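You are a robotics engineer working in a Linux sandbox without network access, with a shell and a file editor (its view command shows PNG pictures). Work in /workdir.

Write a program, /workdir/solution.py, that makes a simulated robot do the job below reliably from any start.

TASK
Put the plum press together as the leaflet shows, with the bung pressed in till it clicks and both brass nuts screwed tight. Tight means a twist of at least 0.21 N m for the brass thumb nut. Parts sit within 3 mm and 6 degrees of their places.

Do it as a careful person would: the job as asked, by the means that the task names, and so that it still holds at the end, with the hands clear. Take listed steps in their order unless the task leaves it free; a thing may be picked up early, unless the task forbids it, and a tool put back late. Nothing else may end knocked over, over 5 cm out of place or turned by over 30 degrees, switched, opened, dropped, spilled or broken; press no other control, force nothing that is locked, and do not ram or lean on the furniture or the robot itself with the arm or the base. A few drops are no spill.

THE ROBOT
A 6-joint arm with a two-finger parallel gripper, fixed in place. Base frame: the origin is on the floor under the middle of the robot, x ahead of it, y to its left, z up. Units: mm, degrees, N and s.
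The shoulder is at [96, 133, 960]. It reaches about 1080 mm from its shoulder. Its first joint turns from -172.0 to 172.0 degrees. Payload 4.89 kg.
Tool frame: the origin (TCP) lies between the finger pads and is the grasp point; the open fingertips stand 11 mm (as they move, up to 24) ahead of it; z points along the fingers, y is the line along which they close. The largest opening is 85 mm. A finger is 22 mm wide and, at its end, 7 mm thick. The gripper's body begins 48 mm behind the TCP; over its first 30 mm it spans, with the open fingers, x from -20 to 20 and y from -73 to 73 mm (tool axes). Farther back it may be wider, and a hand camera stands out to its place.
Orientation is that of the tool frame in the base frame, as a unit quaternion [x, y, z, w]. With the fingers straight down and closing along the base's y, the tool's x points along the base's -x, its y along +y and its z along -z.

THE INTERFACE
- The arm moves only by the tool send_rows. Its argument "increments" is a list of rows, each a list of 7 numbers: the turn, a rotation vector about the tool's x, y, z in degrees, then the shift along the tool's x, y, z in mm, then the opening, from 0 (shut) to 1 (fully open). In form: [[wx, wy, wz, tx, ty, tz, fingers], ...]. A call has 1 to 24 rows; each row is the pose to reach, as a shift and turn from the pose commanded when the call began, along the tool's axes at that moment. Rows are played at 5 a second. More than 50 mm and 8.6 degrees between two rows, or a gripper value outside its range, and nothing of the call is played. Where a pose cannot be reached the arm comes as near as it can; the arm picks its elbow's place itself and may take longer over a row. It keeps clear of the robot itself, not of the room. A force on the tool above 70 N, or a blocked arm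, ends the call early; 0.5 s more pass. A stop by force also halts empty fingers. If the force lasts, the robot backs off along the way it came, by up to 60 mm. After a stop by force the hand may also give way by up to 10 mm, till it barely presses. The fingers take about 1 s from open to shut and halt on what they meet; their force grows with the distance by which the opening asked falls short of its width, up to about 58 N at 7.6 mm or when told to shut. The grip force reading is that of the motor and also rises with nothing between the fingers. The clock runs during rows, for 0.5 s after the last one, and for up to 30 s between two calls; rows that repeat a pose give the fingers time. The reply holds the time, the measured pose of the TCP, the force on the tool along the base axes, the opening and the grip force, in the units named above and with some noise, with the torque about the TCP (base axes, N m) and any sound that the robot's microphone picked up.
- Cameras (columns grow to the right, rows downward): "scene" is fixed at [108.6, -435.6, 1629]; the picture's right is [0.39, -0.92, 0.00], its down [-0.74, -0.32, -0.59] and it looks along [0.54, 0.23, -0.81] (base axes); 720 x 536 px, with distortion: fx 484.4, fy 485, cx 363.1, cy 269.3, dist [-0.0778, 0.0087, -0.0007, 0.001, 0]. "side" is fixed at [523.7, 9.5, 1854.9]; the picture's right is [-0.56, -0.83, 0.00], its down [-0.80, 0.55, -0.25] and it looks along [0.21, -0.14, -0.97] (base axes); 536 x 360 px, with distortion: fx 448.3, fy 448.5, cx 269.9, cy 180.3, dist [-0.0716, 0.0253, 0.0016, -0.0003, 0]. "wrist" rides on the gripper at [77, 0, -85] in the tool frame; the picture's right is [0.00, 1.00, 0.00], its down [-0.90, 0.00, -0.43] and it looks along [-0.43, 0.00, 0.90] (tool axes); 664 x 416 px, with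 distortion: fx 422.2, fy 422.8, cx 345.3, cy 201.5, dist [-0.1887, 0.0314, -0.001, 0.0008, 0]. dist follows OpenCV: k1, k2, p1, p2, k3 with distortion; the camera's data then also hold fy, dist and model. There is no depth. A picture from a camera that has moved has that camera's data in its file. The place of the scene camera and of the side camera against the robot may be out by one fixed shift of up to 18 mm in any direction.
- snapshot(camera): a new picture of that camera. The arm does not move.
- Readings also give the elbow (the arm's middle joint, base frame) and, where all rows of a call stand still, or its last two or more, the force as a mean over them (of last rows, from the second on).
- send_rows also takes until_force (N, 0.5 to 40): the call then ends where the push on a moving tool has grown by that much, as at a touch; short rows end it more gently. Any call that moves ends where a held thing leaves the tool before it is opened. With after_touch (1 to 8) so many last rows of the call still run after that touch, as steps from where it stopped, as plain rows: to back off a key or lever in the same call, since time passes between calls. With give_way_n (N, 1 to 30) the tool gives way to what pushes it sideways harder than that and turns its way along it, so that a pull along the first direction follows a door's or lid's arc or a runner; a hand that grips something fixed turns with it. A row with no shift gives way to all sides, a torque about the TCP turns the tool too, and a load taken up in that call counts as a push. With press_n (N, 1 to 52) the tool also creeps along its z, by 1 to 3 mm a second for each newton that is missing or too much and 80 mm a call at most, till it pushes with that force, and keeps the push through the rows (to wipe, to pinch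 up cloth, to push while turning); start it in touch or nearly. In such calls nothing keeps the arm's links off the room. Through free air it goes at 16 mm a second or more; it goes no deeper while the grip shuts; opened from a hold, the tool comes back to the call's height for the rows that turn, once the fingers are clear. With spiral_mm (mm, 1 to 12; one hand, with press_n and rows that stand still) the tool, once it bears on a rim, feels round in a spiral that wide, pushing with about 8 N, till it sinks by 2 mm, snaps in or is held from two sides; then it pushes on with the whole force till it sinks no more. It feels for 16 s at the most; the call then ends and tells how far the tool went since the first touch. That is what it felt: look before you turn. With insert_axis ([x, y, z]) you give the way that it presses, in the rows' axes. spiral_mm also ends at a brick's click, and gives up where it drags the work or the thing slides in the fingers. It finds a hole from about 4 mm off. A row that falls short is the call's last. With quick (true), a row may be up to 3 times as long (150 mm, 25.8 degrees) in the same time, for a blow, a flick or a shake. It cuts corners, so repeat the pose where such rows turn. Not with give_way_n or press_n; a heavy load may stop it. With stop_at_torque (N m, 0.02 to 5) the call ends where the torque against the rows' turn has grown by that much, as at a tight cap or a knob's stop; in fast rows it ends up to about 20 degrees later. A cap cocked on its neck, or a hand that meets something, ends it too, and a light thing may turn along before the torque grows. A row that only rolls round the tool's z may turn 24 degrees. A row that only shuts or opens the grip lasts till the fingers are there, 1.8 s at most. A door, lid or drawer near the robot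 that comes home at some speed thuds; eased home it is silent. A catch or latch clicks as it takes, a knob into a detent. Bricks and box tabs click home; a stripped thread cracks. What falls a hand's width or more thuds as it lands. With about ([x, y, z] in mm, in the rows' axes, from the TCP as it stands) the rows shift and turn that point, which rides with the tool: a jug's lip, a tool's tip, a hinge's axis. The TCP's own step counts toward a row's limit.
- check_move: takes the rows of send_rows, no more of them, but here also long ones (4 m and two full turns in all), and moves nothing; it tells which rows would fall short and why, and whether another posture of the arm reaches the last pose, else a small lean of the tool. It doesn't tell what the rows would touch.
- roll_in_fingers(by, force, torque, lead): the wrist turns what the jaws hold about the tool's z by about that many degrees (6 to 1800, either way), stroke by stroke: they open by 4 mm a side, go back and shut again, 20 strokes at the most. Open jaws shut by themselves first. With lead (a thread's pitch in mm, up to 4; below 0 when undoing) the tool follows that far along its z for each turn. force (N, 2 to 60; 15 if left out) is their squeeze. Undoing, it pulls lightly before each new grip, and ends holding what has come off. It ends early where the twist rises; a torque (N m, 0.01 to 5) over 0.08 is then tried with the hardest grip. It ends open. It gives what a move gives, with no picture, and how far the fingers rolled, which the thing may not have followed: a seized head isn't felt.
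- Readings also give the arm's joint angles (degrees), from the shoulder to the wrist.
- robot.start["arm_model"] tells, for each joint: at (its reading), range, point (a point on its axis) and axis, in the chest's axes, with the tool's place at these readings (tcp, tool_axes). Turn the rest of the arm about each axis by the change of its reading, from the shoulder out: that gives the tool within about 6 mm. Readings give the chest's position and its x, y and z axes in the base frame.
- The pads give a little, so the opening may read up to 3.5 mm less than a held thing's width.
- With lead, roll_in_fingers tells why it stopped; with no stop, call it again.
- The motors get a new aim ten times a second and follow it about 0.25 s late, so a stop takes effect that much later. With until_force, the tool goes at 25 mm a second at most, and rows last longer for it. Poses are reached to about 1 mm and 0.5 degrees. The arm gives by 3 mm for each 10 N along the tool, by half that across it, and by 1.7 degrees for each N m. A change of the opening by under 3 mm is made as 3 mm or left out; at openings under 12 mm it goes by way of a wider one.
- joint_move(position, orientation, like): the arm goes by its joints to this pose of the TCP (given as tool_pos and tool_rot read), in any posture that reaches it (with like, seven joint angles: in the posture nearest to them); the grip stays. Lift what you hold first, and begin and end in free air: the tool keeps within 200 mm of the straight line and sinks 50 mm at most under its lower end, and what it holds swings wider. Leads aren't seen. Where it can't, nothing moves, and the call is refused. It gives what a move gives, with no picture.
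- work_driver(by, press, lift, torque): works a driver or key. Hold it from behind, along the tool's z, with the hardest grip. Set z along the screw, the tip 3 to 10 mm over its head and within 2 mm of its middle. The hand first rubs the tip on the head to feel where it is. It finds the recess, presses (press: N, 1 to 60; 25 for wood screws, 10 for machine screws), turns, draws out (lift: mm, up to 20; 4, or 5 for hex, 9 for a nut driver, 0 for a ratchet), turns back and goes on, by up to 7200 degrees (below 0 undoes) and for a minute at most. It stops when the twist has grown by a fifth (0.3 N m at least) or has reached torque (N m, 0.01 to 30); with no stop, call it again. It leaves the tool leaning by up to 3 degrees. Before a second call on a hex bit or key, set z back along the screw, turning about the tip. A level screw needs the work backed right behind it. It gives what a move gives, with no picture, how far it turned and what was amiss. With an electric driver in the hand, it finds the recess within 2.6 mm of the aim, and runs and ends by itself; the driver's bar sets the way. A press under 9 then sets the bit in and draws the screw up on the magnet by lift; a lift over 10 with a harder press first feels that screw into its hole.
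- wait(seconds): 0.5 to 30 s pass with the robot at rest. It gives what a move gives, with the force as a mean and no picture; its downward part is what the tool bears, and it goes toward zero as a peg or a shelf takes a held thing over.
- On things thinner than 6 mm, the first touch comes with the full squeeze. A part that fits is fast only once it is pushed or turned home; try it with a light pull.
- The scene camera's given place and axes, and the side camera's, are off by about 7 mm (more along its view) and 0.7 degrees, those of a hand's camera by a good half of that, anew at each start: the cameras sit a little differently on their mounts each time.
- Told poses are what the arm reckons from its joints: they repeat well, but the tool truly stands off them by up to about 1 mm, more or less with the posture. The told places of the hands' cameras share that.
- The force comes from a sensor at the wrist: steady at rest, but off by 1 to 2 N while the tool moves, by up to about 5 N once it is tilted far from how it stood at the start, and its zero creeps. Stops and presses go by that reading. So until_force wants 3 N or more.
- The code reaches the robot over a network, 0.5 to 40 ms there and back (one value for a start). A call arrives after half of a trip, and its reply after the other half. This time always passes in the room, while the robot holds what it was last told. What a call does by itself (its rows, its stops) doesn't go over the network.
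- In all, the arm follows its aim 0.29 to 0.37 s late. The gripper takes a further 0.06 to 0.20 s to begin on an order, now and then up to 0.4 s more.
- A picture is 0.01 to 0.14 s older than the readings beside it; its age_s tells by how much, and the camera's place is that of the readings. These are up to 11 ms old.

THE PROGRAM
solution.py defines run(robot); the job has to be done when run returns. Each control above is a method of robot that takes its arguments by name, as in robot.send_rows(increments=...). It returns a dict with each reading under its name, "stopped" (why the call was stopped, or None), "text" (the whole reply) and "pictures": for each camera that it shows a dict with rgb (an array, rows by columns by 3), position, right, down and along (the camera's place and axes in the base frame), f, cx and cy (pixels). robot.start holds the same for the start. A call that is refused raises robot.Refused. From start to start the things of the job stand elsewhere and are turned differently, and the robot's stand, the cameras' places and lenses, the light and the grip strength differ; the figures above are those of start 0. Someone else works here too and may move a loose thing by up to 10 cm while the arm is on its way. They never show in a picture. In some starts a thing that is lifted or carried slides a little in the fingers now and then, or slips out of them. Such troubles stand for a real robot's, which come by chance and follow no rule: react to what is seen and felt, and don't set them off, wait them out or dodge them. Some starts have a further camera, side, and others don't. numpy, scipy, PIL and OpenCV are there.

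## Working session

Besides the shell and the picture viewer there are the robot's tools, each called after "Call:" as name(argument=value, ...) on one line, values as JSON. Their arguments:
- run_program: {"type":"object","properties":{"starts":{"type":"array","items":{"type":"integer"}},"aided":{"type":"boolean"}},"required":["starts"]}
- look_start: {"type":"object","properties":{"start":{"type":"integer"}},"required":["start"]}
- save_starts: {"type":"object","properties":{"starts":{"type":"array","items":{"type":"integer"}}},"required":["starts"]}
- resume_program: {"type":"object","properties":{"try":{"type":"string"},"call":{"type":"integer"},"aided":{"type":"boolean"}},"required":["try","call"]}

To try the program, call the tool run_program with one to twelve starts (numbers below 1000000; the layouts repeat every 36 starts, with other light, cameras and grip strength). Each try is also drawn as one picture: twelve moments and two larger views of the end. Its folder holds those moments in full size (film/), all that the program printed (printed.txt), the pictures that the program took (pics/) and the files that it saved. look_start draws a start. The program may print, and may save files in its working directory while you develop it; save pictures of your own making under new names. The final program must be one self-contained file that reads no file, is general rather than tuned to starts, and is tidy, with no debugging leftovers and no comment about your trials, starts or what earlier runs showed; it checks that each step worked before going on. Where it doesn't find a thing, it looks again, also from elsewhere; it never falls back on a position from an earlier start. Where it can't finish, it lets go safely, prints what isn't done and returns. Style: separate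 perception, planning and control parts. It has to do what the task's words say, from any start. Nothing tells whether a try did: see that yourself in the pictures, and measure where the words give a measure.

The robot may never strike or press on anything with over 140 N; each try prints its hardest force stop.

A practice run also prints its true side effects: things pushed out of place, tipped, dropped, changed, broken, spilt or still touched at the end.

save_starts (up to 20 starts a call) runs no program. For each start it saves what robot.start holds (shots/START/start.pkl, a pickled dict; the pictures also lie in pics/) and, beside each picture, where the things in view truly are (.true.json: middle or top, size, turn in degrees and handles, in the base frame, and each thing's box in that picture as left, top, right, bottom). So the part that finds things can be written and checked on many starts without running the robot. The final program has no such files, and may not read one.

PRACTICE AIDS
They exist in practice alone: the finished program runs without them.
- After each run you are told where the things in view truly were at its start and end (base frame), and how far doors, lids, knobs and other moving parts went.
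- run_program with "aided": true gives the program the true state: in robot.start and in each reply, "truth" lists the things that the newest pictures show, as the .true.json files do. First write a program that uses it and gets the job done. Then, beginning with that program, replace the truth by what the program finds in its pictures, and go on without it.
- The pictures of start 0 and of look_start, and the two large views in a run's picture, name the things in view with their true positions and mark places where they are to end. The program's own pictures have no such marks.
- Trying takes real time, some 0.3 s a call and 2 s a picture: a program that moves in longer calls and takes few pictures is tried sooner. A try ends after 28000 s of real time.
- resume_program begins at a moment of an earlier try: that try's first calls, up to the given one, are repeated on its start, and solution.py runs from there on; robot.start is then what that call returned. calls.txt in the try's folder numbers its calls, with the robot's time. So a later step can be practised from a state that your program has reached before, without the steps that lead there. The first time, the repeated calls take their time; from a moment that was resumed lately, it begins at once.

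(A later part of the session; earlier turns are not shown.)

```bash
cd /workdir && ls && wc -l src/* && cat mk.sh && cat src/00_head.py src/10_geometry.py src/20_models.py
```

```text
base.py
dbg.py
exp1.py
exp10.py
exp11.py
exp12.py
exp2.py
exp3.py
exp4.py
exp5.py
exp6.py
exp7.py
exp8.py
exp9.py
fit_fing.py
fit_pan.py
fit_parts.py
lib.py
mk.sh
pics
rig.py
runs
shapefit.py
shots
solution.py
src
start0
tmp
tools.py
   11 src/00_head.py
  231 src/10_geometry.py
  135 src/20_models.py
  350 src/30_vision.py
  122 src/40_scene.py
   78 src/50_reach.py
   99 src/55_room.py
  248 src/60_grasps.py
  150 src/70_arm.py
  139 src/75_survey.py
 1563 total
#!/bin/bash
cd /workdir; cat src/[0-8]*.py dbg.py "$@" > solution.py; python -m pyflakes solution.py 2>/dev/null | head; python -c "import ast;ast.parse(open('solution.py').read())"
"""Put the plum press together."""

from dataclasses import dataclass
from functools import cached_property, lru_cache, reduce
from itertools import product

import cv2
import numpy as np
from scipy.spatial import cKDTree
from scipy.spatial.transform import Rotation

# ======================================================================
# Geometry: rigid poses (4x4 matrices, mm) and polygon shapes
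# ======================================================================

EX, EY, UP = np.eye(3)


def unit(v):
    v = np.asarray(v, float)
    return v / np.maximum(np.linalg.norm(v, axis=-1, keepdims=True), 1e-12)


def heading(degrees):
    return np.array([np.cos(np.radians(degrees)), np.sin(np.radians(degrees)), 0.0])


def bearing(v):
    return float(np.degrees(np.arctan2(v[1], v[0])))


def wrap(degrees, period=360.0):
    return (degrees + period / 2) % period - period / 2


def angle_between(a, b):
    return float(np.degrees(np.arccos(np.clip(unit(a) @ unit(b), -1, 1))))


def pose(position=(0, 0, 0), rotation=None):
    T = np.eye(4)
    T[:3, 3] = position
    if rotation is not None:
        T[:3, :3] = rotation
    return T


def shift(x=0.0, y=0.0, z=0.0):
    return pose((x, y, z))


def turn(axis, degrees):
    return pose(rotation=Rotation.from_rotvec(unit(axis) * np.radians(degrees)).as_matrix())


def frame(position, z, x):
    """The pose with this z axis whose x axis is as near to x as can be."""
    z = unit(z)
    y = unit(np.cross(z, x))
    return pose(position, np.column_stack([np.cross(y, z), y, z]))


def upright(position, yaw=0.0):
    return frame(position, UP, heading(yaw))


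def twist(step):
    """The pose of a step [shift in mm, rotation vector in degrees]."""
    return pose(step[:3], Rotation.from_rotvec(np.radians(step[3:])).as_matrix())


def untwist(T):
    return np.concatenate([T[:3, 3], np.degrees(Rotation.from_matrix(T[:3, :3]).as_rotvec())])


def inverse(T):
    return pose(-T[:3, :3].T @ T[:3, 3], T[:3, :3].T)


def apply(T, points):
    return np.asarray(points, float) @ T[:3, :3].T + T[:3, 3]


def apply_each(poses, point):
    return poses[..., :3, :3] @ point + poses[..., :3, 3]


def moved(T, offset):
    return pose(offset) @ T


def raised(T, height):
    return moved(T, UP * height)


def between(A, B, share):
    """The pose that lies this share of the straight way from A to B."""
    return A @ twist(untwist(inverse(A) @ B) * share)


def gap(A, B):
    """Distance (mm) and angle (degrees) between two poses."""
    step = untwist(inverse(A) @ B)
    return float(np.linalg.norm(step[:3])), float(np.linalg.norm(step[3:]))


def tilt_of(T):
    return angle_between(T[:3, 2], UP)


def yaw_of(T):
    return bearing(T[:3, 0])


class Shape:
    """Triangles, for hiding and touching, and edges, for matching with pictures.

    An edge is its two ends and the normals of the two faces that meet there.
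    """

    def __init__(self, triangles, edges):
        self.triangles = np.asarray(triangles, float).reshape(-1, 3, 3)
        self.edges = np.asarray(edges, float).reshape(-1, 4, 3)

    def __add__(self, other):
        return Shape(np.concatenate([self.triangles, other.triangles]),
                     np.concatenate([self.edges, other.edges]))

    def at(self, T):
        edges = self.edges @ T[:3, :3].T
        edges[:, :2] += T[:3, 3]
        return Shape(apply(T, self.triangles), edges)

    def unmarked(self):
        return Shape(self.triangles, [])

    @cached_property
    def cloud(self):
        """Points all over the surface, about 2 mm apart."""
        points = []
        for a, b, c in self.triangles:
            n, m = (int(np.linalg.norm(side) / 2.0) + 2 for side in (b - a, c - a))
            u, v = np.meshgrid(np.linspace(0, 1, n), np.linspace(0, 1, m))
            inside = u + v <= 1.0001
            points.append(a + u[inside, None] * (b - a) + v[inside, None] * (c - a))
        return thinned(np.concatenate(points), 1.5)

    @cached_property
    def sketch(self):
        """Points all over the surface, about 6 mm apart."""
        return thinned(self.cloud, 6.0)

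    @cached_property
    def middle(self):
        corners = self.triangles.reshape(-1, 3)
        return (corners.min(axis=0) + corners.max(axis=0)) / 2

    @cached_property
    def radius(self):
        return float(np.linalg.norm(self.triangles - self.middle, axis=2).max())

    @cached_property
    def feet(self):
        """A few points of the surface, the outermost among them, for laying the shape on the ground."""
        directions = np.stack(np.meshgrid(*[[-2, -1, 0, 1, 2]] * 3), -1).reshape(-1, 3) + 0.01
        corners = self.triangles.reshape(-1, 3)
        return np.concatenate([np.unique(corners[np.argmax(corners @ directions.T, axis=0)], axis=0),
                               thinned(self.cloud, self.radius / 2.5)])


def thinned(points, spacing):
    return points[np.unique(np.round(points / spacing), axis=0, return_index=True)[1]]


def join(shapes):
    return reduce(Shape.__add__, shapes)


def disc(centre, radius, step):
    """The points of a square grid within a circle."""
    line = np.arange(-(radius // step), radius // step + 1) * step
    grid = np.stack(np.meshgrid(line, line), -1).reshape(-1, 2)
    return grid[np.linalg.norm(grid, axis=1) <= radius] + np.asarray(centre)[:2]


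def circle(radius, sides):
    a = np.arange(sides) * 2 * np.pi / sides
    return radius * np.column_stack([np.cos(a), np.sin(a)])


def polygon(across_flats, corners, sides):
    """A regular polygon with a flat toward +x, given by `sides` points at even angles."""
    a = np.arange(sides) * 360.0 / sides
    return circle(1.0, sides) * (across_flats / 2 / np.cos(np.radians(wrap(a, 360.0 / corners))))[:, None]


def rectangle(length, width, corner=0.0):
    signs = np.array([[1, 1], [-1, 1], [-1, -1], [1, -1]])
    if not corner:
        return signs * [length / 2, width / 2]
    return np.array([s * [length / 2 - corner, width / 2 - corner] + corner * heading(90 * k + a)[:2]
                     for k, s in enumerate(signs) for a in (0, 30, 60, 90)])


def loft(sections):
    """The surface through (outline, z) sections that run from below, round the outside, to the top."""
    rings = np.array([np.column_stack([outline, np.full(len(outline), z)]) for outline, z in sections])
    a, b = rings[:-1], np.roll(rings[:-1], -1, axis=1)
    d, c = rings[1:], np.roll(rings[1:], -1, axis=1)
    normal = unit(np.cross(c - a, d - b))
    triangles = np.concatenate([np.stack([b, c, a], 2), np.stack([d, a, c], 2)]).reshape(-1, 3, 3)
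    area = np.linalg.norm(np.cross(triangles[:, 1] - triangles[:, 0], triangles[:, 2] - triangles[:, 0]), axis=1)
    level = np.stack([a, b, np.roll(normal, 1, axis=0), normal], 2)
    level = level if np.allclose(rings[0], rings[-1]) else level[1:]
    rising = np.stack([a, d, np.roll(normal, 1, axis=1), normal], 2)
    edges = np.concatenate([level.reshape(-1, 4, 3), rising.reshape(-1, 4, 3)])
    bent = np.sum(edges[:, 2] * edges[:, 3], axis=1) < 0.99999
    return Shape(triangles[area > 1e-6], edges[bent & (np.linalg.norm(edges[:, 1] - edges[:, 0], axis=1) > 1e-6)])


def lathe(profile, sides=32):
    return loft([(circle(r, sides), z) for r, z in profile])


def rod(radius, z0, z1, sides=24):
    return lathe([(0, z0), (radius, z0), (radius, z1), (0, z1)], sides)


def prism(outline, z0, z1):
    middle = np.zeros_like(outline) + np.mean(outline, axis=0)
    return loft([(middle, z0), (outline, z0), (outline, z1), (middle, z1)])


def box(length, width, z0, z1, corner=0.0):
    return prism(rectangle(length, width, corner), z0, z1)


def opening(outline, z):
    """The rim of a hole in a level face: edges without a surface."""
    a = np.column_stack([outline, np.full(len(outline), z)])
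    up = np.tile(UP, (len(a), 1))
    return Shape([], np.stack([a, np.roll(a, -1, axis=0), up, 0 * up], 1))
# ======================================================================
# The kit and the gripper: sizes and shapes, each in its own frame with z up as assembled
# ======================================================================

SLOT_COUNT, SLOT_RADIUS, SLOT_TOP, SLOT_FLOOR = 10, 47.0, 32.0, 18.5
SPOUT_HOLE = np.array([0.0, -98.0, 27.6])
POST_SPAN, POST_SHOULDER, POST_TOP = 90.0, 137.0, 166.0
STAVE_LENGTH = 85.0
BUNG_TOP, BUNG_PROUD = 19.8, 8.5
NUT_HOME, NUT_PROUD, NUT_PITCH = POST_SHOULDER + 21.5, 8.2, 1.25
TABLE, BOARD_TOP = 740.0, 16.0


def slot_pose(k):
    """Where the foot of stave k stands in the pan's frame."""
    return turn(UP, 360.0 * k / SLOT_COUNT) @ shift(0, SLOT_RADIUS, SLOT_FLOOR)


def make_pan():
    dish = lathe([(0, 2), (75.9, 2), (75.9, 30), (75.5, 30.9), (74.7, 31.2), (70.9, 31.2), (70.9, 8), (0, 8)], 60)
    ring = lathe([(57, 8), (57, SLOT_TOP), (38.4, SLOT_TOP), (38.4, 18.6), (0, 18.6)], 48)
    slots = join(opening(rectangle(22.4, 8.45), SLOT_TOP - SLOT_FLOOR).at(slot_pose(k)) for k in range(SLOT_COUNT))
    spout = (prism(np.array([[-12.8, -111.8], [12.8, -111.8], [20, -72], [-20, -72]]), 0, SPOUT_HOLE[2])
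             + opening(circle(5.65, 20), 0).at(pose(SPOUT_HOLE)))
    post = lathe([(6.9, 29), (6.9, POST_SHOULDER), (3.9, POST_SHOULDER), (3.9, POST_TOP - 1.2), (2.9, POST_TOP),
                  (0, POST_TOP)], 16).at(shift(POST_SPAN))
    side = post + box(33, 29.4, 1, 29.2).at(shift(88.5))
    return dish + ring + slots + spout + side + side.at(turn(UP, 180))


def make_stave():
    section = rectangle(22.05, 8.1, 1.3)
    return loft([(0 * section, 0), (section * [0.93, 0.8], 0), (section, 0.8), (section, STAVE_LENGTH - 0.8),
                 (section * [0.93, 0.8], STAVE_LENGTH), (0 * section, STAVE_LENGTH)])


def make_yoke():
    holes = join(opening(circle(4.4, 20), 13.5).at(shift(side * POST_SPAN)) for side in (-1, 1))
    screw = lathe([(11.4, 13.5), (11.4, 23), (5.7, 23), (5.7, 58), (7.9, 58), (7.9, 62), (0, 62)], 20)
    return box(209.7, 23.6, 0.3, 13.5, 6) + holes + screw + rod(5.7, -26, 0.3, 16) + box(7.8, 7.8, 62, 77.7)


def make_handle():
    socket, rim = polygon(8.6, 4, 24), circle(11.95, 24)
    hub = loft([(socket, -7.8), (rim, -7.8), (rim, 7.8), (socket, 7.8), (socket, -7.8)])
    arm = lathe([(3.85, 11), (3.85, 30.2), (5.7, 30.2), (7.6, 32), (7.6, 65.4), (5.7, 67.2), (0, 67.2)], 16)
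    return hub + arm.at(turn(EY, 90)) + arm.at(turn(EY, -90))


def make_nut():
    bore, head, collar = circle(4.0, 24), circle(14.05, 24), circle(9, 24)
    return loft([(bore, -8), (collar, -8), (collar, -3), (head, -3), (head, 8), (bore, 8), (bore, -8)])


PAN, STAVE, YOKE, HANDLE, NUT = make_pan(), make_stave(), make_yoke(), make_handle(), make_nut()
HOOP = lathe([(56.3, 0), (59, 0), (59, 17), (43.25, 17), (43.25, 14), (53, 14), (56.3, 0)], 60)
PISTON = lathe([(0, 0), (35.4, 0), (37.2, 1.8), (37.2, 12.3), (35.4, 14.1), (16.1, 14.1), (11, 24), (11, 80.5),
                (9.4, 82), (0, 82)], 36)
BUNG = lathe([(0, -10), (3.9, -10), (5.45, -6), (5.45, 0), (9.3, 0), (9.3, 3.2), (7.9, 3.2), (7.9, 18.5),
              (6.6, 19.8), (0, 19.8)], 24)

RACK_SLOTS = [shift(x, y, 4) for y in (-100, -50, 0, 50, 100) for x in (95, 40)]
RACK = box(270, 270, 0, BOARD_TOP, 8)
TRAY_HOLE, TRAY_YOKE = shift(75, -70, BOARD_TOP), shift(0, 70, 46)
TRAY = (box(240, 210, 0, BOARD_TOP, 8) + opening(circle(6.2, 20), 0).at(TRAY_HOLE)
        + join(box(16, 48, BOARD_TOP, 46).at(shift(x, 70)) for x in (-75, 75))
        + join(rod(3.2, BOARD_TOP, 26, 12).at(shift(*spot)) for spot in ((0, -5), (-85, -70), (-25, -70))))
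LEAFLET = box(428, 300, -3, 0).at(turn(EX, 55) @ shift(0, 150))



@dataclass(frozen=True, eq=False)
class Kind:
    """A sort of thing: how it looks, and how it may lie.

    period is the turn about its z that brings it onto itself, 0 for a round thing. rests are the (pitch, roll)
    it is usually found at, falls those it may have after a fall. score is what a fit must reach to be believed.
    """
    name: str
    shape: Shape
    tint: str
    period: float
    score: float
    rests: tuple = ((0, 0),)
    falls: tuple = ()


def attitudes(pitches, rolls=(0,)):
    return tuple((pitch, roll) for pitch in pitches for roll in rolls)


Pan = Kind("pan", PAN, "red", 360, 0.3)
Rack = Kind("rack", RACK, "walnut", 90, 0.3)
Tray = Kind("tray", TRAY, "walnut", 180, 0.3)
Leaflet = Kind("leaflet", LEAFLET, "paper", 360, 0.3)
Bung = Kind("bung", BUNG, "black", 0, 0.3, attitudes(range(0, 181, 20)))
Stave = Kind("stave", STAVE, "beech", 180, 0.3, falls=attitudes(range(0, 91, 10), (90,)) + attitudes(range(10, 91, 10)))
Hoop = Kind("hoop", HOOP, "steel", 0, 0.3, attitudes((0, 8, 15)), attitudes((22, 30, 40, 165, 180)))
Piston = Kind("piston", PISTON, "beech", 0, 0.3, attitudes((0, 9, 18, 27)), attitudes((36, 45, 90, 100, 110)))
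Yoke = Kind("yoke", YOKE, "red", 180, 0.3, falls=attitudes((-14, 0, 14), range(0, 121, 20)))
Handle = Kind("handle", HANDLE, "black", 180, 0.3, attitudes((0, 8), (0, 90)), attitudes((15, 25), (0, 90)))
Nut = Kind("nut", NUT, "brass", 0, 0.3, attitudes(range(0, 181, 22)))

BOARD_LOADS = {Rack: [(Stave, T) for T in RACK_SLOTS], Tray: [(Yoke, TRAY_YOKE)]}
LOOSE_PARTS = {Rack: [Hoop, Piston], Tray: [Handle, Nut, Nut, Bung]}

MAX_OPENING = 85.0
CAMERA_MOUNT = frame([77, 0, -85], [-0.431, 0, 0.9023], EY)


def finger_reach(width):
    """How far the fingertips stand ahead of the TCP: they swing on links as they close."""
    return np.sqrt(57.5 ** 2 - (width / 2 - 5.7) ** 2) - 32.7


def gripper_boxes(width):
    """The hand as boxes (low corner, high corner) in the tool frame: six for the fingertips, six for their links."""
    tip, half = finger_reach(width), width / 2
    knuckle = 62 + 11 * width / MAX_OPENING
    finger = [((-11, half, tip - 38), (11, half + 7.2, tip)),
              ((-8, half, tip - 30), (8, half + 13.5, tip - 8)),
              ((-11, half, tip - 40), (11, half + 17, tip - 30)),
              ((-20, min(half, 10), -78), (20, half + 18, tip - 38)),
              ((-14, half, -78), (14, half + 33, tip - 42)),
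              ((-14, half, -78), (14, (half + 33 + knuckle) / 2, tip - 54)),
              ((-20, 0, -95), (20, knuckle, -48))]
    both = [part for low, high in finger
            for part in ((low, high), ((low[0], -high[1], low[2]), (high[0], -low[1], high[2])))]
    body = [((-38, -42, -150), (38, 42, -78)), ((-45, -45, -300), (45, 45, -150)),
            ((30, -24, -125), (100, 24, -72))]
    return np.array(both + body, float)


def box_corners(boxes):
    return boxes[:, np.indices((2, 2, 2)).reshape(3, 8).T, np.arange(3)]
```

```bash
cd /workdir && cat src/30_vision.py src/40_scene.py
```

```text
# ======================================================================
# Perception: pictures, and fitting a shape's edges to them
# ======================================================================


class View:
    """One picture with its lens and the pose of its camera (x right, y down, z along)."""

    def __init__(self, picture, camera=None):
        self.rgb = np.ascontiguousarray(picture["rgb"])
        self.told = pose(picture["position"], Rotation.from_matrix(
            np.column_stack([picture["right"], picture["down"], picture["along"]])).as_matrix())
        self.camera = self.told if camera is None else camera
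        self.focal = np.array([picture["f"], picture.get("fy", picture["f"])])
        self.centre = np.array([picture["cx"], picture["cy"]])
        self.dist = np.array(picture.get("dist", np.zeros(5)), float)
        self.size = np.array(self.rgb.shape[1::-1])
        self.tool, self.spread = None, {}
        self.hidden = np.zeros(self.rgb.shape[:2], np.uint8)

    def ride(self, tool, mount, width):
        """Take this as the wrist camera's picture, with the fingers in it."""
        self.tool, self.camera = tool, tool @ mount
        for low, high in gripper_boxes(width)[:12]:
            corners = np.stack(np.meshgrid(*np.linspace(low, high, 3).T), -1).reshape(-1, 3)
            outline = cv2.convexHull(np.round(self.project(apply(tool, corners))).astype(np.int32))
            cv2.fillConvexPoly(self.hidden, outline, 1)
        self.hidden = cv2.dilate(self.hidden, np.ones((5, 5), np.uint8))

    @property
    def eye(self):
        return self.camera[:3, 3]

    def project(self, points):
        local = (np.asarray(points, float) - self.eye) @ self.camera[:3, :3]
        x, y = np.moveaxis(np.clip(local[..., :2] / np.maximum(local[..., 2:], 1.0), -1.3, 1.3), -1, 0)
        k1, k2, p1, p2, k3 = self.dist
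        r2 = x * x + y * y
        radial = 1 + r2 * (k1 + r2 * (k2 + r2 * k3))
        return self.centre + self.focal * np.stack([x * radial + 2 * p1 * x * y + p2 * (r2 + 2 * x * x),
                                                    y * radial + p1 * (r2 + 2 * y * y) + 2 * p2 * x * y], -1)

    def rays(self, pixels):
        matrix = np.array([[self.focal[0], 0, self.centre[0]], [0, self.focal[1], self.centre[1]], [0, 0, 1]])
        flat = cv2.undistortPoints(np.asarray(pixels, float).reshape(-1, 1, 2), matrix, self.dist)[:, 0]
        return unit(np.column_stack([flat, np.ones(len(flat))])) @ self.camera[:3, :3].T

    def on_level(self, pixels, z):
        rays = self.rays(pixels)
        return self.eye + rays * ((z - self.eye[2]) / np.minimum(rays[:, 2], -1e-3))[:, None]

    def shows(self, pixels, margin=3):
        """Which pixels lie in the picture and clear of the robot's own fingers."""
        inside = np.all((pixels > margin) & (pixels < self.size - 1 - margin), axis=-1)
        column, row = np.moveaxis(np.clip(pixels, 0, self.size - 1).astype(int), -1, 0)
        return inside & (self.hidden[row, column] == 0)

    @cached_property
    def gradients(self):
        """Column and row gradients of brightness and of two colour contrasts, even in light and shade."""
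        tone = np.log(self.rgb.astype(np.float32) + 40.0)
        light = cv2.GaussianBlur(tone.mean(axis=2), (0, 0), 0.7)
        colour = cv2.GaussianBlur(np.dstack([tone[..., 0] - tone[..., 1], tone[..., 1] - tone[..., 2]]), (0, 0), 1.0)
        planes = np.dstack([light, 1.2 * colour])
        return [cv2.Scharr(planes, cv2.CV_32F, dx, dy) / 32 for dx, dy in ((1, 0), (0, 1))]

    @cached_property
    def grain(self):
        """The size of a gradient that is mere noise."""
        return float(np.percentile(np.linalg.norm(self.gradients[0][::3, ::3], axis=2), 40)) + 0.001

    @cached_property
    def edge_maps(self):
        """For each of eight directions, how strong an edge runs by each pixel."""
        gx, gy = self.gradients
        maps = []
        for c, s, _ in map(heading, np.arange(8) * 22.5):
            across, along = np.linalg.norm(gx * c + gy * s, axis=2), np.linalg.norm(gx * s - gy * c, axis=2)
            clear = np.maximum(across - 1.5 * along - self.grain, 0)
            maps.append(clear / (clear + 4 * self.grain + 0.03))
        return np.array(maps)

    def spread_edges(self, tolerance):
        """The edge maps, smeared over this many pixels and with even clutter taken out."""
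        if tolerance not in self.spread:
            disc = cv2.getStructuringElement(cv2.MORPH_ELLIPSE, (2 * tolerance - 1,) * 2)
            near = [cv2.GaussianBlur(cv2.dilate(m, disc), (0, 0), tolerance / 2) for m in self.edge_maps]
            self.spread[tolerance] = np.array([m - 0.5 * cv2.blur(m, (8 * tolerance,) * 2) for m in near])
        return self.spread[tolerance]

    @cached_property
    def tints(self):
        """Loose masks of the kit's colours."""
        tone = np.log(cv2.GaussianBlur(self.rgb, (0, 0), 1.0).astype(np.float32) + 8.0)
        rosy, warm, light = tone[..., 0] - tone[..., 1], tone[..., 1] - tone[..., 2], tone.mean(axis=2)
        light = light - np.percentile(light[self.hidden == 0], 70)
        around = cv2.medianBlur(np.ascontiguousarray(self.rgb[..., 0]), 101)
        glare = (self.rgb[..., 1] > 245) & (around < 235)
        return {"red": (rosy > 0.6) & (warm < 0.6 * rosy),
                "brass": (warm > 0.62) & (rosy < 0.5 * warm + 0.05) | glare,
                "beech": (rosy > 0.2) & (rosy < 0.7) & (warm > 0.3) & (warm < 1.1),
                "black": (tone[..., 0] < np.log(around + 8.0) - 0.3) & (rosy + warm < 0.55),
                "walnut": (light < -0.1) & (rosy > 0.05) & (rosy < 0.5) & (warm > 0.1),
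                "paper": (light > -0.6) & (np.abs(rosy) < 0.25) & (np.abs(warm) < 0.25),
                "steel": np.ones(light.shape, bool)}

    def tinted(self, tint, points, radius=0):
        """For each point: 1 if the picture has that colour there or within radius pixels, 0 if not, nan if unseen."""
        mask = cv2.dilate(self.tints[tint].astype(np.uint8), np.ones((2 * radius + 1,) * 2, np.uint8))
        pixels = self.project(points)
        column, row = np.clip(np.round(pixels), 0, self.size - 1).astype(int).T
        return np.where(self.shows(pixels), mask[row, column], np.nan)


def sample(image, pixels):
    pixels = np.asarray(pixels, np.float32)
    return cv2.remap(image, pixels[..., 0], pixels[..., 1], cv2.INTER_LINEAR, borderMode=cv2.BORDER_REPLICATE)


def blocked(points, eye, triangles):
    """Which points have one of the triangles between them and the eye."""
    if not len(triangles) or not len(points):
        return np.zeros(len(points), bool)
    a, b, c = np.moveaxis(triangles - eye, 1, 0)
    volume = np.sum(a * np.cross(b, c), axis=1)
    front = volume < -1e-6
    a, b, c, volume = a[front], b[front], c[front], volume[front, None]
    rays = (points - eye).astype(np.float32)
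    u, v, w = (rays @ (np.cross(p, q) / volume).T.astype(np.float32) for p, q in ((b, c), (c, a), (a, b)))
    return np.any((u >= 0) & (v >= 0) & (w >= 0) & (u + v + w > 1.004), axis=1)


def outline(shape, eye, spacing):
    """Points on the shape's edges as seen from the eye, this angle apart, with their directions and outsides."""
    a, b, n1, n2 = np.moveaxis(shape.edges, 1, 0)
    toward = unit(eye - (a + b) / 2)
    f1, f2 = np.sum(n1 * toward, axis=1), np.sum(n2 * toward, axis=1)
    crease = (np.sum(n1 * n2, axis=1) < 0.5) & (np.maximum(f1, f2) > 0.05)
    index = np.flatnonzero(crease | (f1 * f2 < 0))
    lengths = np.linalg.norm(unit(a[index] - eye) - unit(b[index] - eye), axis=1)
    ends = np.concatenate([[0], np.cumsum(lengths)])
    marks = np.arange(spacing / 2, ends[-1], spacing)
    which = np.searchsorted(ends, marks) - 1
    share, index = (marks - ends[which]) / lengths[which], index[which]
    points = a[index] + share[:, None] * (b - a)[index]
    lifted = points + 0.3 * unit(n1 + n2)[index]
    keep = ~blocked(lifted, eye, shape.triangles)
    return points[keep], unit(b - a)[index[keep]], lifted[keep]


def visible_edges(shape, T, view, cover=None, spacing=3.0):
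    """Points (in the shape's frame) on the edges that the view should show, with their directions."""
    points, directions, lifted = outline(shape, apply(inverse(T), view.eye), spacing / view.focal[0])
    keep = view.shows(view.project(apply(T, points)))
    if cover is not None:
        keep[keep] = ~blocked(apply(T, lifted[keep]), view.eye, cover.triangles)
    return points[keep], directions[keep]


def edge_frames(view, points, directions):
    """Pixels of edge points (base frame), and the edges' normals in the picture."""
    pixels = view.project(points)
    along = unit(view.project(points + 0.1 * directions) - pixels)
    return pixels, np.stack([-along[..., 1], along[..., 0]], -1)


def edge_profiles(view, pixels, normals, offsets):
    """How strongly an edge of the right direction shows at these offsets along the normals."""
    along = np.stack([normals[:, 1], -normals[:, 0]], -1)
    spots = pixels[:, None] + offsets[None, :, None] * normals[:, None]
    gx, gy = (sum(sample(g, spots + k * along[:, None]) for k in (-1.2, 0, 1.2)) / 3 for g in view.gradients)
    nx, ny = normals[:, 0, None, None], normals[:, 1, None, None]
    return np.linalg.norm(gx * nx + gy * ny, axis=2), np.linalg.norm(gx * ny - gy * nx, axis=2)


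def find_edges(view, pixels, normals, reach):
    """For each point, the offset (pixels) to the likeliest edge within reach, and a weight from 0 to 1."""
    step = 0.5 if reach < 6 else 1.0
    offsets = np.arange(-np.ceil(reach + 1), np.ceil(reach + 1) + 0.01, step)
    across, along = edge_profiles(view, pixels, normals, offsets)
    inner = across[:, 1:-1]
    clear = np.maximum(inner - 1.5 * along[:, 1:-1] - view.grain, 0)
    weight = clear / (clear + 4 * view.grain + 0.01) * ((inner >= across[:, :-2]) & (inner > across[:, 2:]))
    best = np.argmax(weight * np.exp(-1.0 * (offsets[1:-1] / reach) ** 2), axis=1)
    rows = np.arange(len(best))
    low, top, high = (across[rows, best + k] for k in range(3))
    fine = 0.5 * (low - high) / np.minimum(low - 2 * top + high, -1e-9)
    return offsets[best + 1] + step * np.clip(fine, -0.5, 0.5), weight[rows, best]


@dataclass
class Match:
    """Model edge points, how their pixels move with them, and how far off the picture's edges lie."""
    points: np.ndarray
    slopes: np.ndarray
    offsets: np.ndarray
    weights: np.ndarray

    def levers(self, T):
        """How the pixels move with a twist of the points in the frame T."""
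        slopes = self.slopes @ T[:3, :3]
        return np.hstack([slopes, np.radians(np.cross(apply(inverse(T), self.points), slopes))])


def match_edges(points, directions, T, view, reach):
    points, directions = apply(T, points), directions @ T[:3, :3].T
    if not len(points):
        return Match(points, points, np.zeros(0), np.zeros(0))
    pixels, normals = edge_frames(view, points, directions)
    slopes = np.column_stack([np.sum((view.project(points + 0.1 * axis) - pixels) * normals, axis=1) / 0.1
                              for axis in np.eye(3)])
    return Match(points, slopes, *find_edges(view, pixels, normals, reach))


def robust_step(levers, offsets, weights, reach, slack, so_far):
    """The step that brings most points onto their edges. slack is each unknown's spread; 0 holds it."""
    stiffness = 1.0 / np.maximum(slack, 1e-5) ** 2
    step = np.zeros(len(stiffness))
    for scale in (0.7, 0.5, 0.35, 0.3, 0.3):
        w = weights / (1 + ((offsets - levers @ step) / (scale * reach)) ** 2) ** 2
        step = np.linalg.solve(levers.T @ (levers * w[:, None]) + np.diag(stiffness),
                               levers.T @ (w * offsets) - stiffness * so_far)
    return step


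@dataclass
class Fit:
    pose: np.ndarray
    score: float
    count: int

    @property
    def merit(self):
        return self.score * self.count / (self.count + 60)


def fit(shape, guess, views, slack, cover=None, reaches=(8, 5, 3, 2, 1.5), spacing=3.0):
    """Move the shape from the guess till its edges lie on those of the pictures.

    slack is how far it may be off along (mm) and about (degrees) its own axes. The score is the share
    of its visible edges that the pictures confirm.
    """
    T, so_far, slack = guess, np.zeros(6), np.asarray(slack, float)
    edges, edges_at, score, count = None, None, 0.0, 0
    for reach in reaches:
        if edges is None or max(gap(T, edges_at)) > 1.5:
            edges, edges_at = [visible_edges(shape, T, view, cover, spacing) for view in views], T
        matches = [match_edges(*seen, T, view, reach) for seen, view in zip(edges, views)]
        levers = np.concatenate([m.levers(T) for m in matches])
        offsets, weights = (np.concatenate([getattr(m, name) for m in matches]) for name in ("offsets", "weights"))
        count = len(offsets)
        if count < 8:
            return Fit(T, 0.0, count)
        step = robust_step(levers, offsets, weights, reach, slack, so_far)
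        T, so_far = T @ twist(step), so_far + step
        score = float(np.mean(weights * np.exp(-(1.5 * (offsets - levers @ step) / reach) ** 2)))
    return Fit(T, score, count)


def refit(shape, T, views, about, slack, cover=None, reaches=(9, 6, 4, 2.5)):
    """A fit whose slack is given along and about the axes of another frame."""
    local = inverse(about) @ T
    found = fit(shape.at(local), about, views, slack, cover, reaches)
    return Fit(found.pose @ local, found.score, found.count)


def calibrate(shape, guess, views, mount, reaches):
    """Find the pose of a level thing and the wrist camera's mount together, from views all round."""
    T = guess
    slack = np.concatenate([[30, 30, 30, 0, 0, 10], [8, 8, 8, 1, 1, 1], np.full(3 * len(views), 0.05)])
    so_far = np.zeros(len(slack))
    for reach in reaches:
        levers, offsets, weights = [], [], []
        for k, view in enumerate(views):
            own = slice(12 + 3 * k, 15 + 3 * k)
            view.camera = moved(view.tool, so_far[own]) @ mount
            match = match_edges(*visible_edges(shape, T, view), T, view, reach)
            block = np.zeros((len(match.points), len(slack)))
            block[:, :6], block[:, 6:12], block[:, own] = match.levers(T), -match.levers(view.camera), -match.slopes
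            levers.append(block)
            offsets.append(match.offsets)
            weights.append(match.weights)
        levers, offsets, weights = map(np.concatenate, (levers, offsets, weights))
        step = robust_step(levers, offsets, weights, reach, slack, so_far)
        T, mount, so_far = T @ twist(step[:6]), mount @ twist(step[6:12]), so_far + step
    for view in views:
        view.camera = view.tool @ mount
    score = float(np.mean(weights * np.exp(-(offsets - levers @ step) ** 2)))
    return Fit(T, score, len(offsets)), mount


def colour_match(shape, tint, T, views, cover):
    """How well the patch of a colour agrees with the shape's silhouette, from 0 to 1."""
    middle, triangles = apply(T, shape.middle), apply(T, shape.triangles)
    grid = disc((0, 0), 1.4 * shape.radius, shape.radius / 7)
    both, either = 0.0, 20.0
    for view in views:
        points = apply(frame(middle, middle - view.eye, view.camera[:3, 0]), np.column_stack([grid, np.zeros(len(grid))]))
        coloured = view.tinted(tint, points)
        seen = np.isfinite(coloured) & ~blocked(points, view.eye, cover.triangles if cover else ())
        inside = blocked(2 * points[seen] - view.eye, view.eye, triangles)
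        both += np.sum(inside & (coloured[seen] > 0))
        either += np.sum(inside | (coloured[seen] > 0))
    return both / either


@lru_cache(maxsize=None)
def sparse_outline(shape, direction):
    """A few dozen edge points of the shape as seen from this rounded direction."""
    points, directions, _ = outline(shape, shape.middle + 420 * unit(direction), shape.radius / 12000)
    chosen = np.unique(np.linspace(0, len(points) - 1, 56).astype(int))
    return points[chosen], directions[chosen]


def edge_support(shape, rotation, places, views, tolerance):
    """How well the pictures' edges fit the shape, turned so, at each of these nearby places."""
    total, count = np.zeros(len(places)), np.full(len(places), 25.0)
    T = pose(places.mean(axis=0), rotation)
    for view in views:
        toward = unit(apply(inverse(T), view.eye) - shape.middle)
        points, directions = (p @ rotation.T for p in sparse_outline(shape, tuple(np.round(toward * 6))))
        normals = edge_frames(view, points + T[:3, 3], directions)[1]
        bins = np.round(np.degrees(np.arctan2(normals[:, 1], normals[:, 0])) / 22.5).astype(int) % 8
        pixels = view.project(places[:, None] + points)
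        column, row = np.moveaxis(np.clip(np.round(pixels), 0, view.size - 1).astype(int), -1, 0)
        shown = view.shows(pixels)
        total += np.sum(view.spread_edges(tolerance)[bins, row, column] * shown, axis=1)
        count += shown.sum(axis=1)
    return total / count


def search(shape, spots, rotations, views, ground, tolerance, keep):
    """The likeliest poses of the shape, lying on the ground with its middle over one of the spots."""
    found = []
    tiles = np.unique(np.floor(spots / 110), axis=0, return_inverse=True)[1].ravel()
    for tile in np.unique(tiles):
        middles = spots[tiles == tile]
        near = [view for view in views if view.shows(view.project([*middles.mean(axis=0), ground(middles[0])]), -120)]
        for rotation in rotations:
            origins = middles - (rotation @ shape.middle)[:2]
            feet = shape.feet @ rotation.T
            places = np.column_stack([origins, np.max(ground(origins[:, None] + feet[:, :2]) - feet[:, 2], axis=1)])
            scores = edge_support(shape, rotation, places, near, tolerance)
            found += [(scores[k], pose(places[k], rotation)) for k in np.argsort(-scores)[:3]]
    best = []
    for _, T in sorted(found, key=lambda item: -item[0])[:40 * keep]:
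        alike = [B for B in best if np.linalg.norm(apply(B, shape.middle) - apply(T, shape.middle)) < 12]
        if len(alike) < 4 and all(gap(B, T)[1] > 20 for B in alike):
            best.append(T)
    return best[:keep]
# ======================================================================
# Perception: the things on the table
# ======================================================================


@dataclass(eq=False)
class Thing:
    kind: Kind
    pose: np.ndarray
    fitted: bool = False

    @property
    def middle(self):
        return apply(self.pose, self.kind.shape.middle)

    @property
    def marks(self):
        return apply(self.pose, self.kind.shape.feet)


def rotations(kind, lies, step):
    """The kind's rotations at these attitudes, so close that its points move by about step mm between them."""
    found = []
    for pitch, roll in lies:
        R = turn(EY, pitch) @ turn(EX, roll)
        span = kind.period if pitch == roll == 0 else 360
        arm = kind.shape.radius * (1 if kind.period else np.sin(np.radians(pitch)))
        count = max(1, int(np.radians(span) * arm / step))
        found += [(turn(UP, span * k / count) @ R)[:3, :3] for k in range(count)]
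    return found


def levelled(kind, T):
    """The same pose of a round thing, with its y axis level."""
    return T if kind.period or not 2 < tilt_of(T) < 178 else frame(T[:3, 3], T[:3, 2], -UP)


class Scene:
    """All that has been found, and the ground that it stands on."""

    def __init__(self):
        self.things = []

    @property
    def pan(self):
        return self.all(Pan)[0]

    def all(self, *kinds):
        return [thing for thing in self.things if thing.kind in kinds]

    def add(self, kind, T):
        self.things.append(Thing(kind, levelled(kind, T)))
        return self.things[-1]

    def ground(self, xy):
        height = np.full(np.shape(xy)[:-1], TABLE)
        for board in self.all(Rack, Tray):
            local = (xy - board.pose[:2, 3]) @ board.pose[:2, :2]
            height[np.all(np.abs(local) < board.kind.shape.triangles.max(axis=(0, 1))[:2], axis=-1)] = TABLE + BOARD_TOP
        return height

    def cover(self, place, radius, but=None):
        """The shapes round a place that may hide what is there."""
        near = [thing.kind.shape.at(thing.pose) for thing in self.things if thing is not but
                and np.linalg.norm((thing.middle - place)[:2]) < radius + thing.kind.shape.radius + 120]
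        return join(near) if near else None

    def is_taken(self, kind, T):
        """Whether something else has been found in that very place."""
        points = apply(T, kind.shape.sketch)
        near = [apply(thing.pose, thing.kind.shape.cloud) for thing in self.things
                if np.linalg.norm(thing.middle - points.mean(axis=0)) < thing.kind.shape.radius + kind.shape.radius]
        near = np.concatenate([np.zeros((1, 3)), *near])
        near = near[near[:, 2] > self.ground(near[:, :2]) + 2]
        return len(near) > 0 and np.mean(cKDTree(near, balanced_tree=False).query(points)[0] < 3) > 0.45

    def candidates(self, kind, views, spots, step, lies, guesses=(), keep=12):
        """Fits of the kind round the guesses and those of the spots that have its colour, the best first."""
        shape = kind.shape
        marks = np.column_stack([spots, self.ground(spots) + min(shape.middle[2], 20) + 8])
        scale = np.mean([view.focal[0] / np.linalg.norm(view.eye - marks.mean(axis=0)) for view in views])
        shown = np.array([view.tinted(kind.tint, marks, int(scale * min(0.5 * shape.radius, 25))) for view in views])
        spots = spots[np.nansum(shown, axis=0) > 0.45 * np.isfinite(shown).sum(axis=0)]
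        tolerance = int(max(3, round(0.62 * step * scale)))
        starts = search(shape, spots, rotations(kind, lies, 1.3 * step), views, self.ground, tolerance, keep)
        slack = (10, 10, 0, 0, 0, 10) if len(lies) == 1 else (5, 5, 5, 15, 15, 15 if kind.period else 0)
        reaches = (2.5 * tolerance, 1.6 * tolerance, tolerance, 3, 2, max(1.5, scale))
        fits = []
        for T in [*guesses, *starts]:
            cover = self.cover(T[:3, 3], shape.radius)
            fits.append(fit(shape, T, views, slack, cover, reaches, 3 + shape.radius / 80))
            if kind in (Nut, Bung):
                fits[-1].score *= 0.3 + colour_match(shape, kind.tint, fits[-1].pose, views, cover)
        return sorted(fits, key=lambda found: -found.merit)

    def loaded_board(self, kind, views):
        """The best fit of a board, with what it carries, beside the pan."""
        spots = disc(self.pan.middle, 430, 13)
        for thing in self.all(Pan, Rack, Tray):
            spots = spots[np.linalg.norm(spots - thing.pose[:2, 3], axis=1) > (170 if thing.kind is Pan else 220)]
        shape = join([kind.shape] + [part.shape.at(T) for part, T in BOARD_LOADS[kind]])
        return max((fit(shape, found.pose @ turn(UP, yaw), views, (5, 5, 0, 0, 0, 3), reaches=(5, 3, 2, 1.5), spacing=5)
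                    for found in self.candidates(kind, views, spots, 13, kind.rests)[:8]
                    for yaw in range(0, 360, kind.period)), key=lambda found: found.merit, default=Fit(None, 0, 0))

    def check(self, thing, views, slack=(2, 2, 0.2, 0.3, 0.3, 3), cover=None):
        """A fit of a known thing that may have slid a little."""
        covers = [shape for shape in (self.cover(thing.middle, thing.kind.shape.radius, thing), cover) if shape]
        return refit(thing.kind.shape, thing.pose, views, pose(thing.middle), slack, join(covers) if covers else None)


def held_pose(kind, in_tool, width, view, cover):
    """A fit of a part between the fingers, in the tool frame: it may have slid on the pads, or swung between them."""
    pads = view.tool @ shift(z=finger_reach(width) - 8)
    T = inverse(pads) @ view.tool @ in_tool
    fits = []
    for swing, slide in [(0, 0), (0, 4), (0, 9), *((sign * angle, 0) for angle in (4, 9, 15, 23, 33) for sign in (-1, 1))]:
        start = pads @ turn(EY, swing) @ shift(z=slide) @ T
        fits.append(refit(kind.shape, start, [view], pads, (0.8, 0.3, 0.8, 0.8, 1.2, 1.2), cover, (14, 9, 6, 4, 3)))
        fits[-1].score *= 1 if len(fits) == 1 else 0.85
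    best = max(fits, key=lambda found: found.merit)
    return Fit(inverse(view.tool) @ best.pose, best.score, best.count)
```

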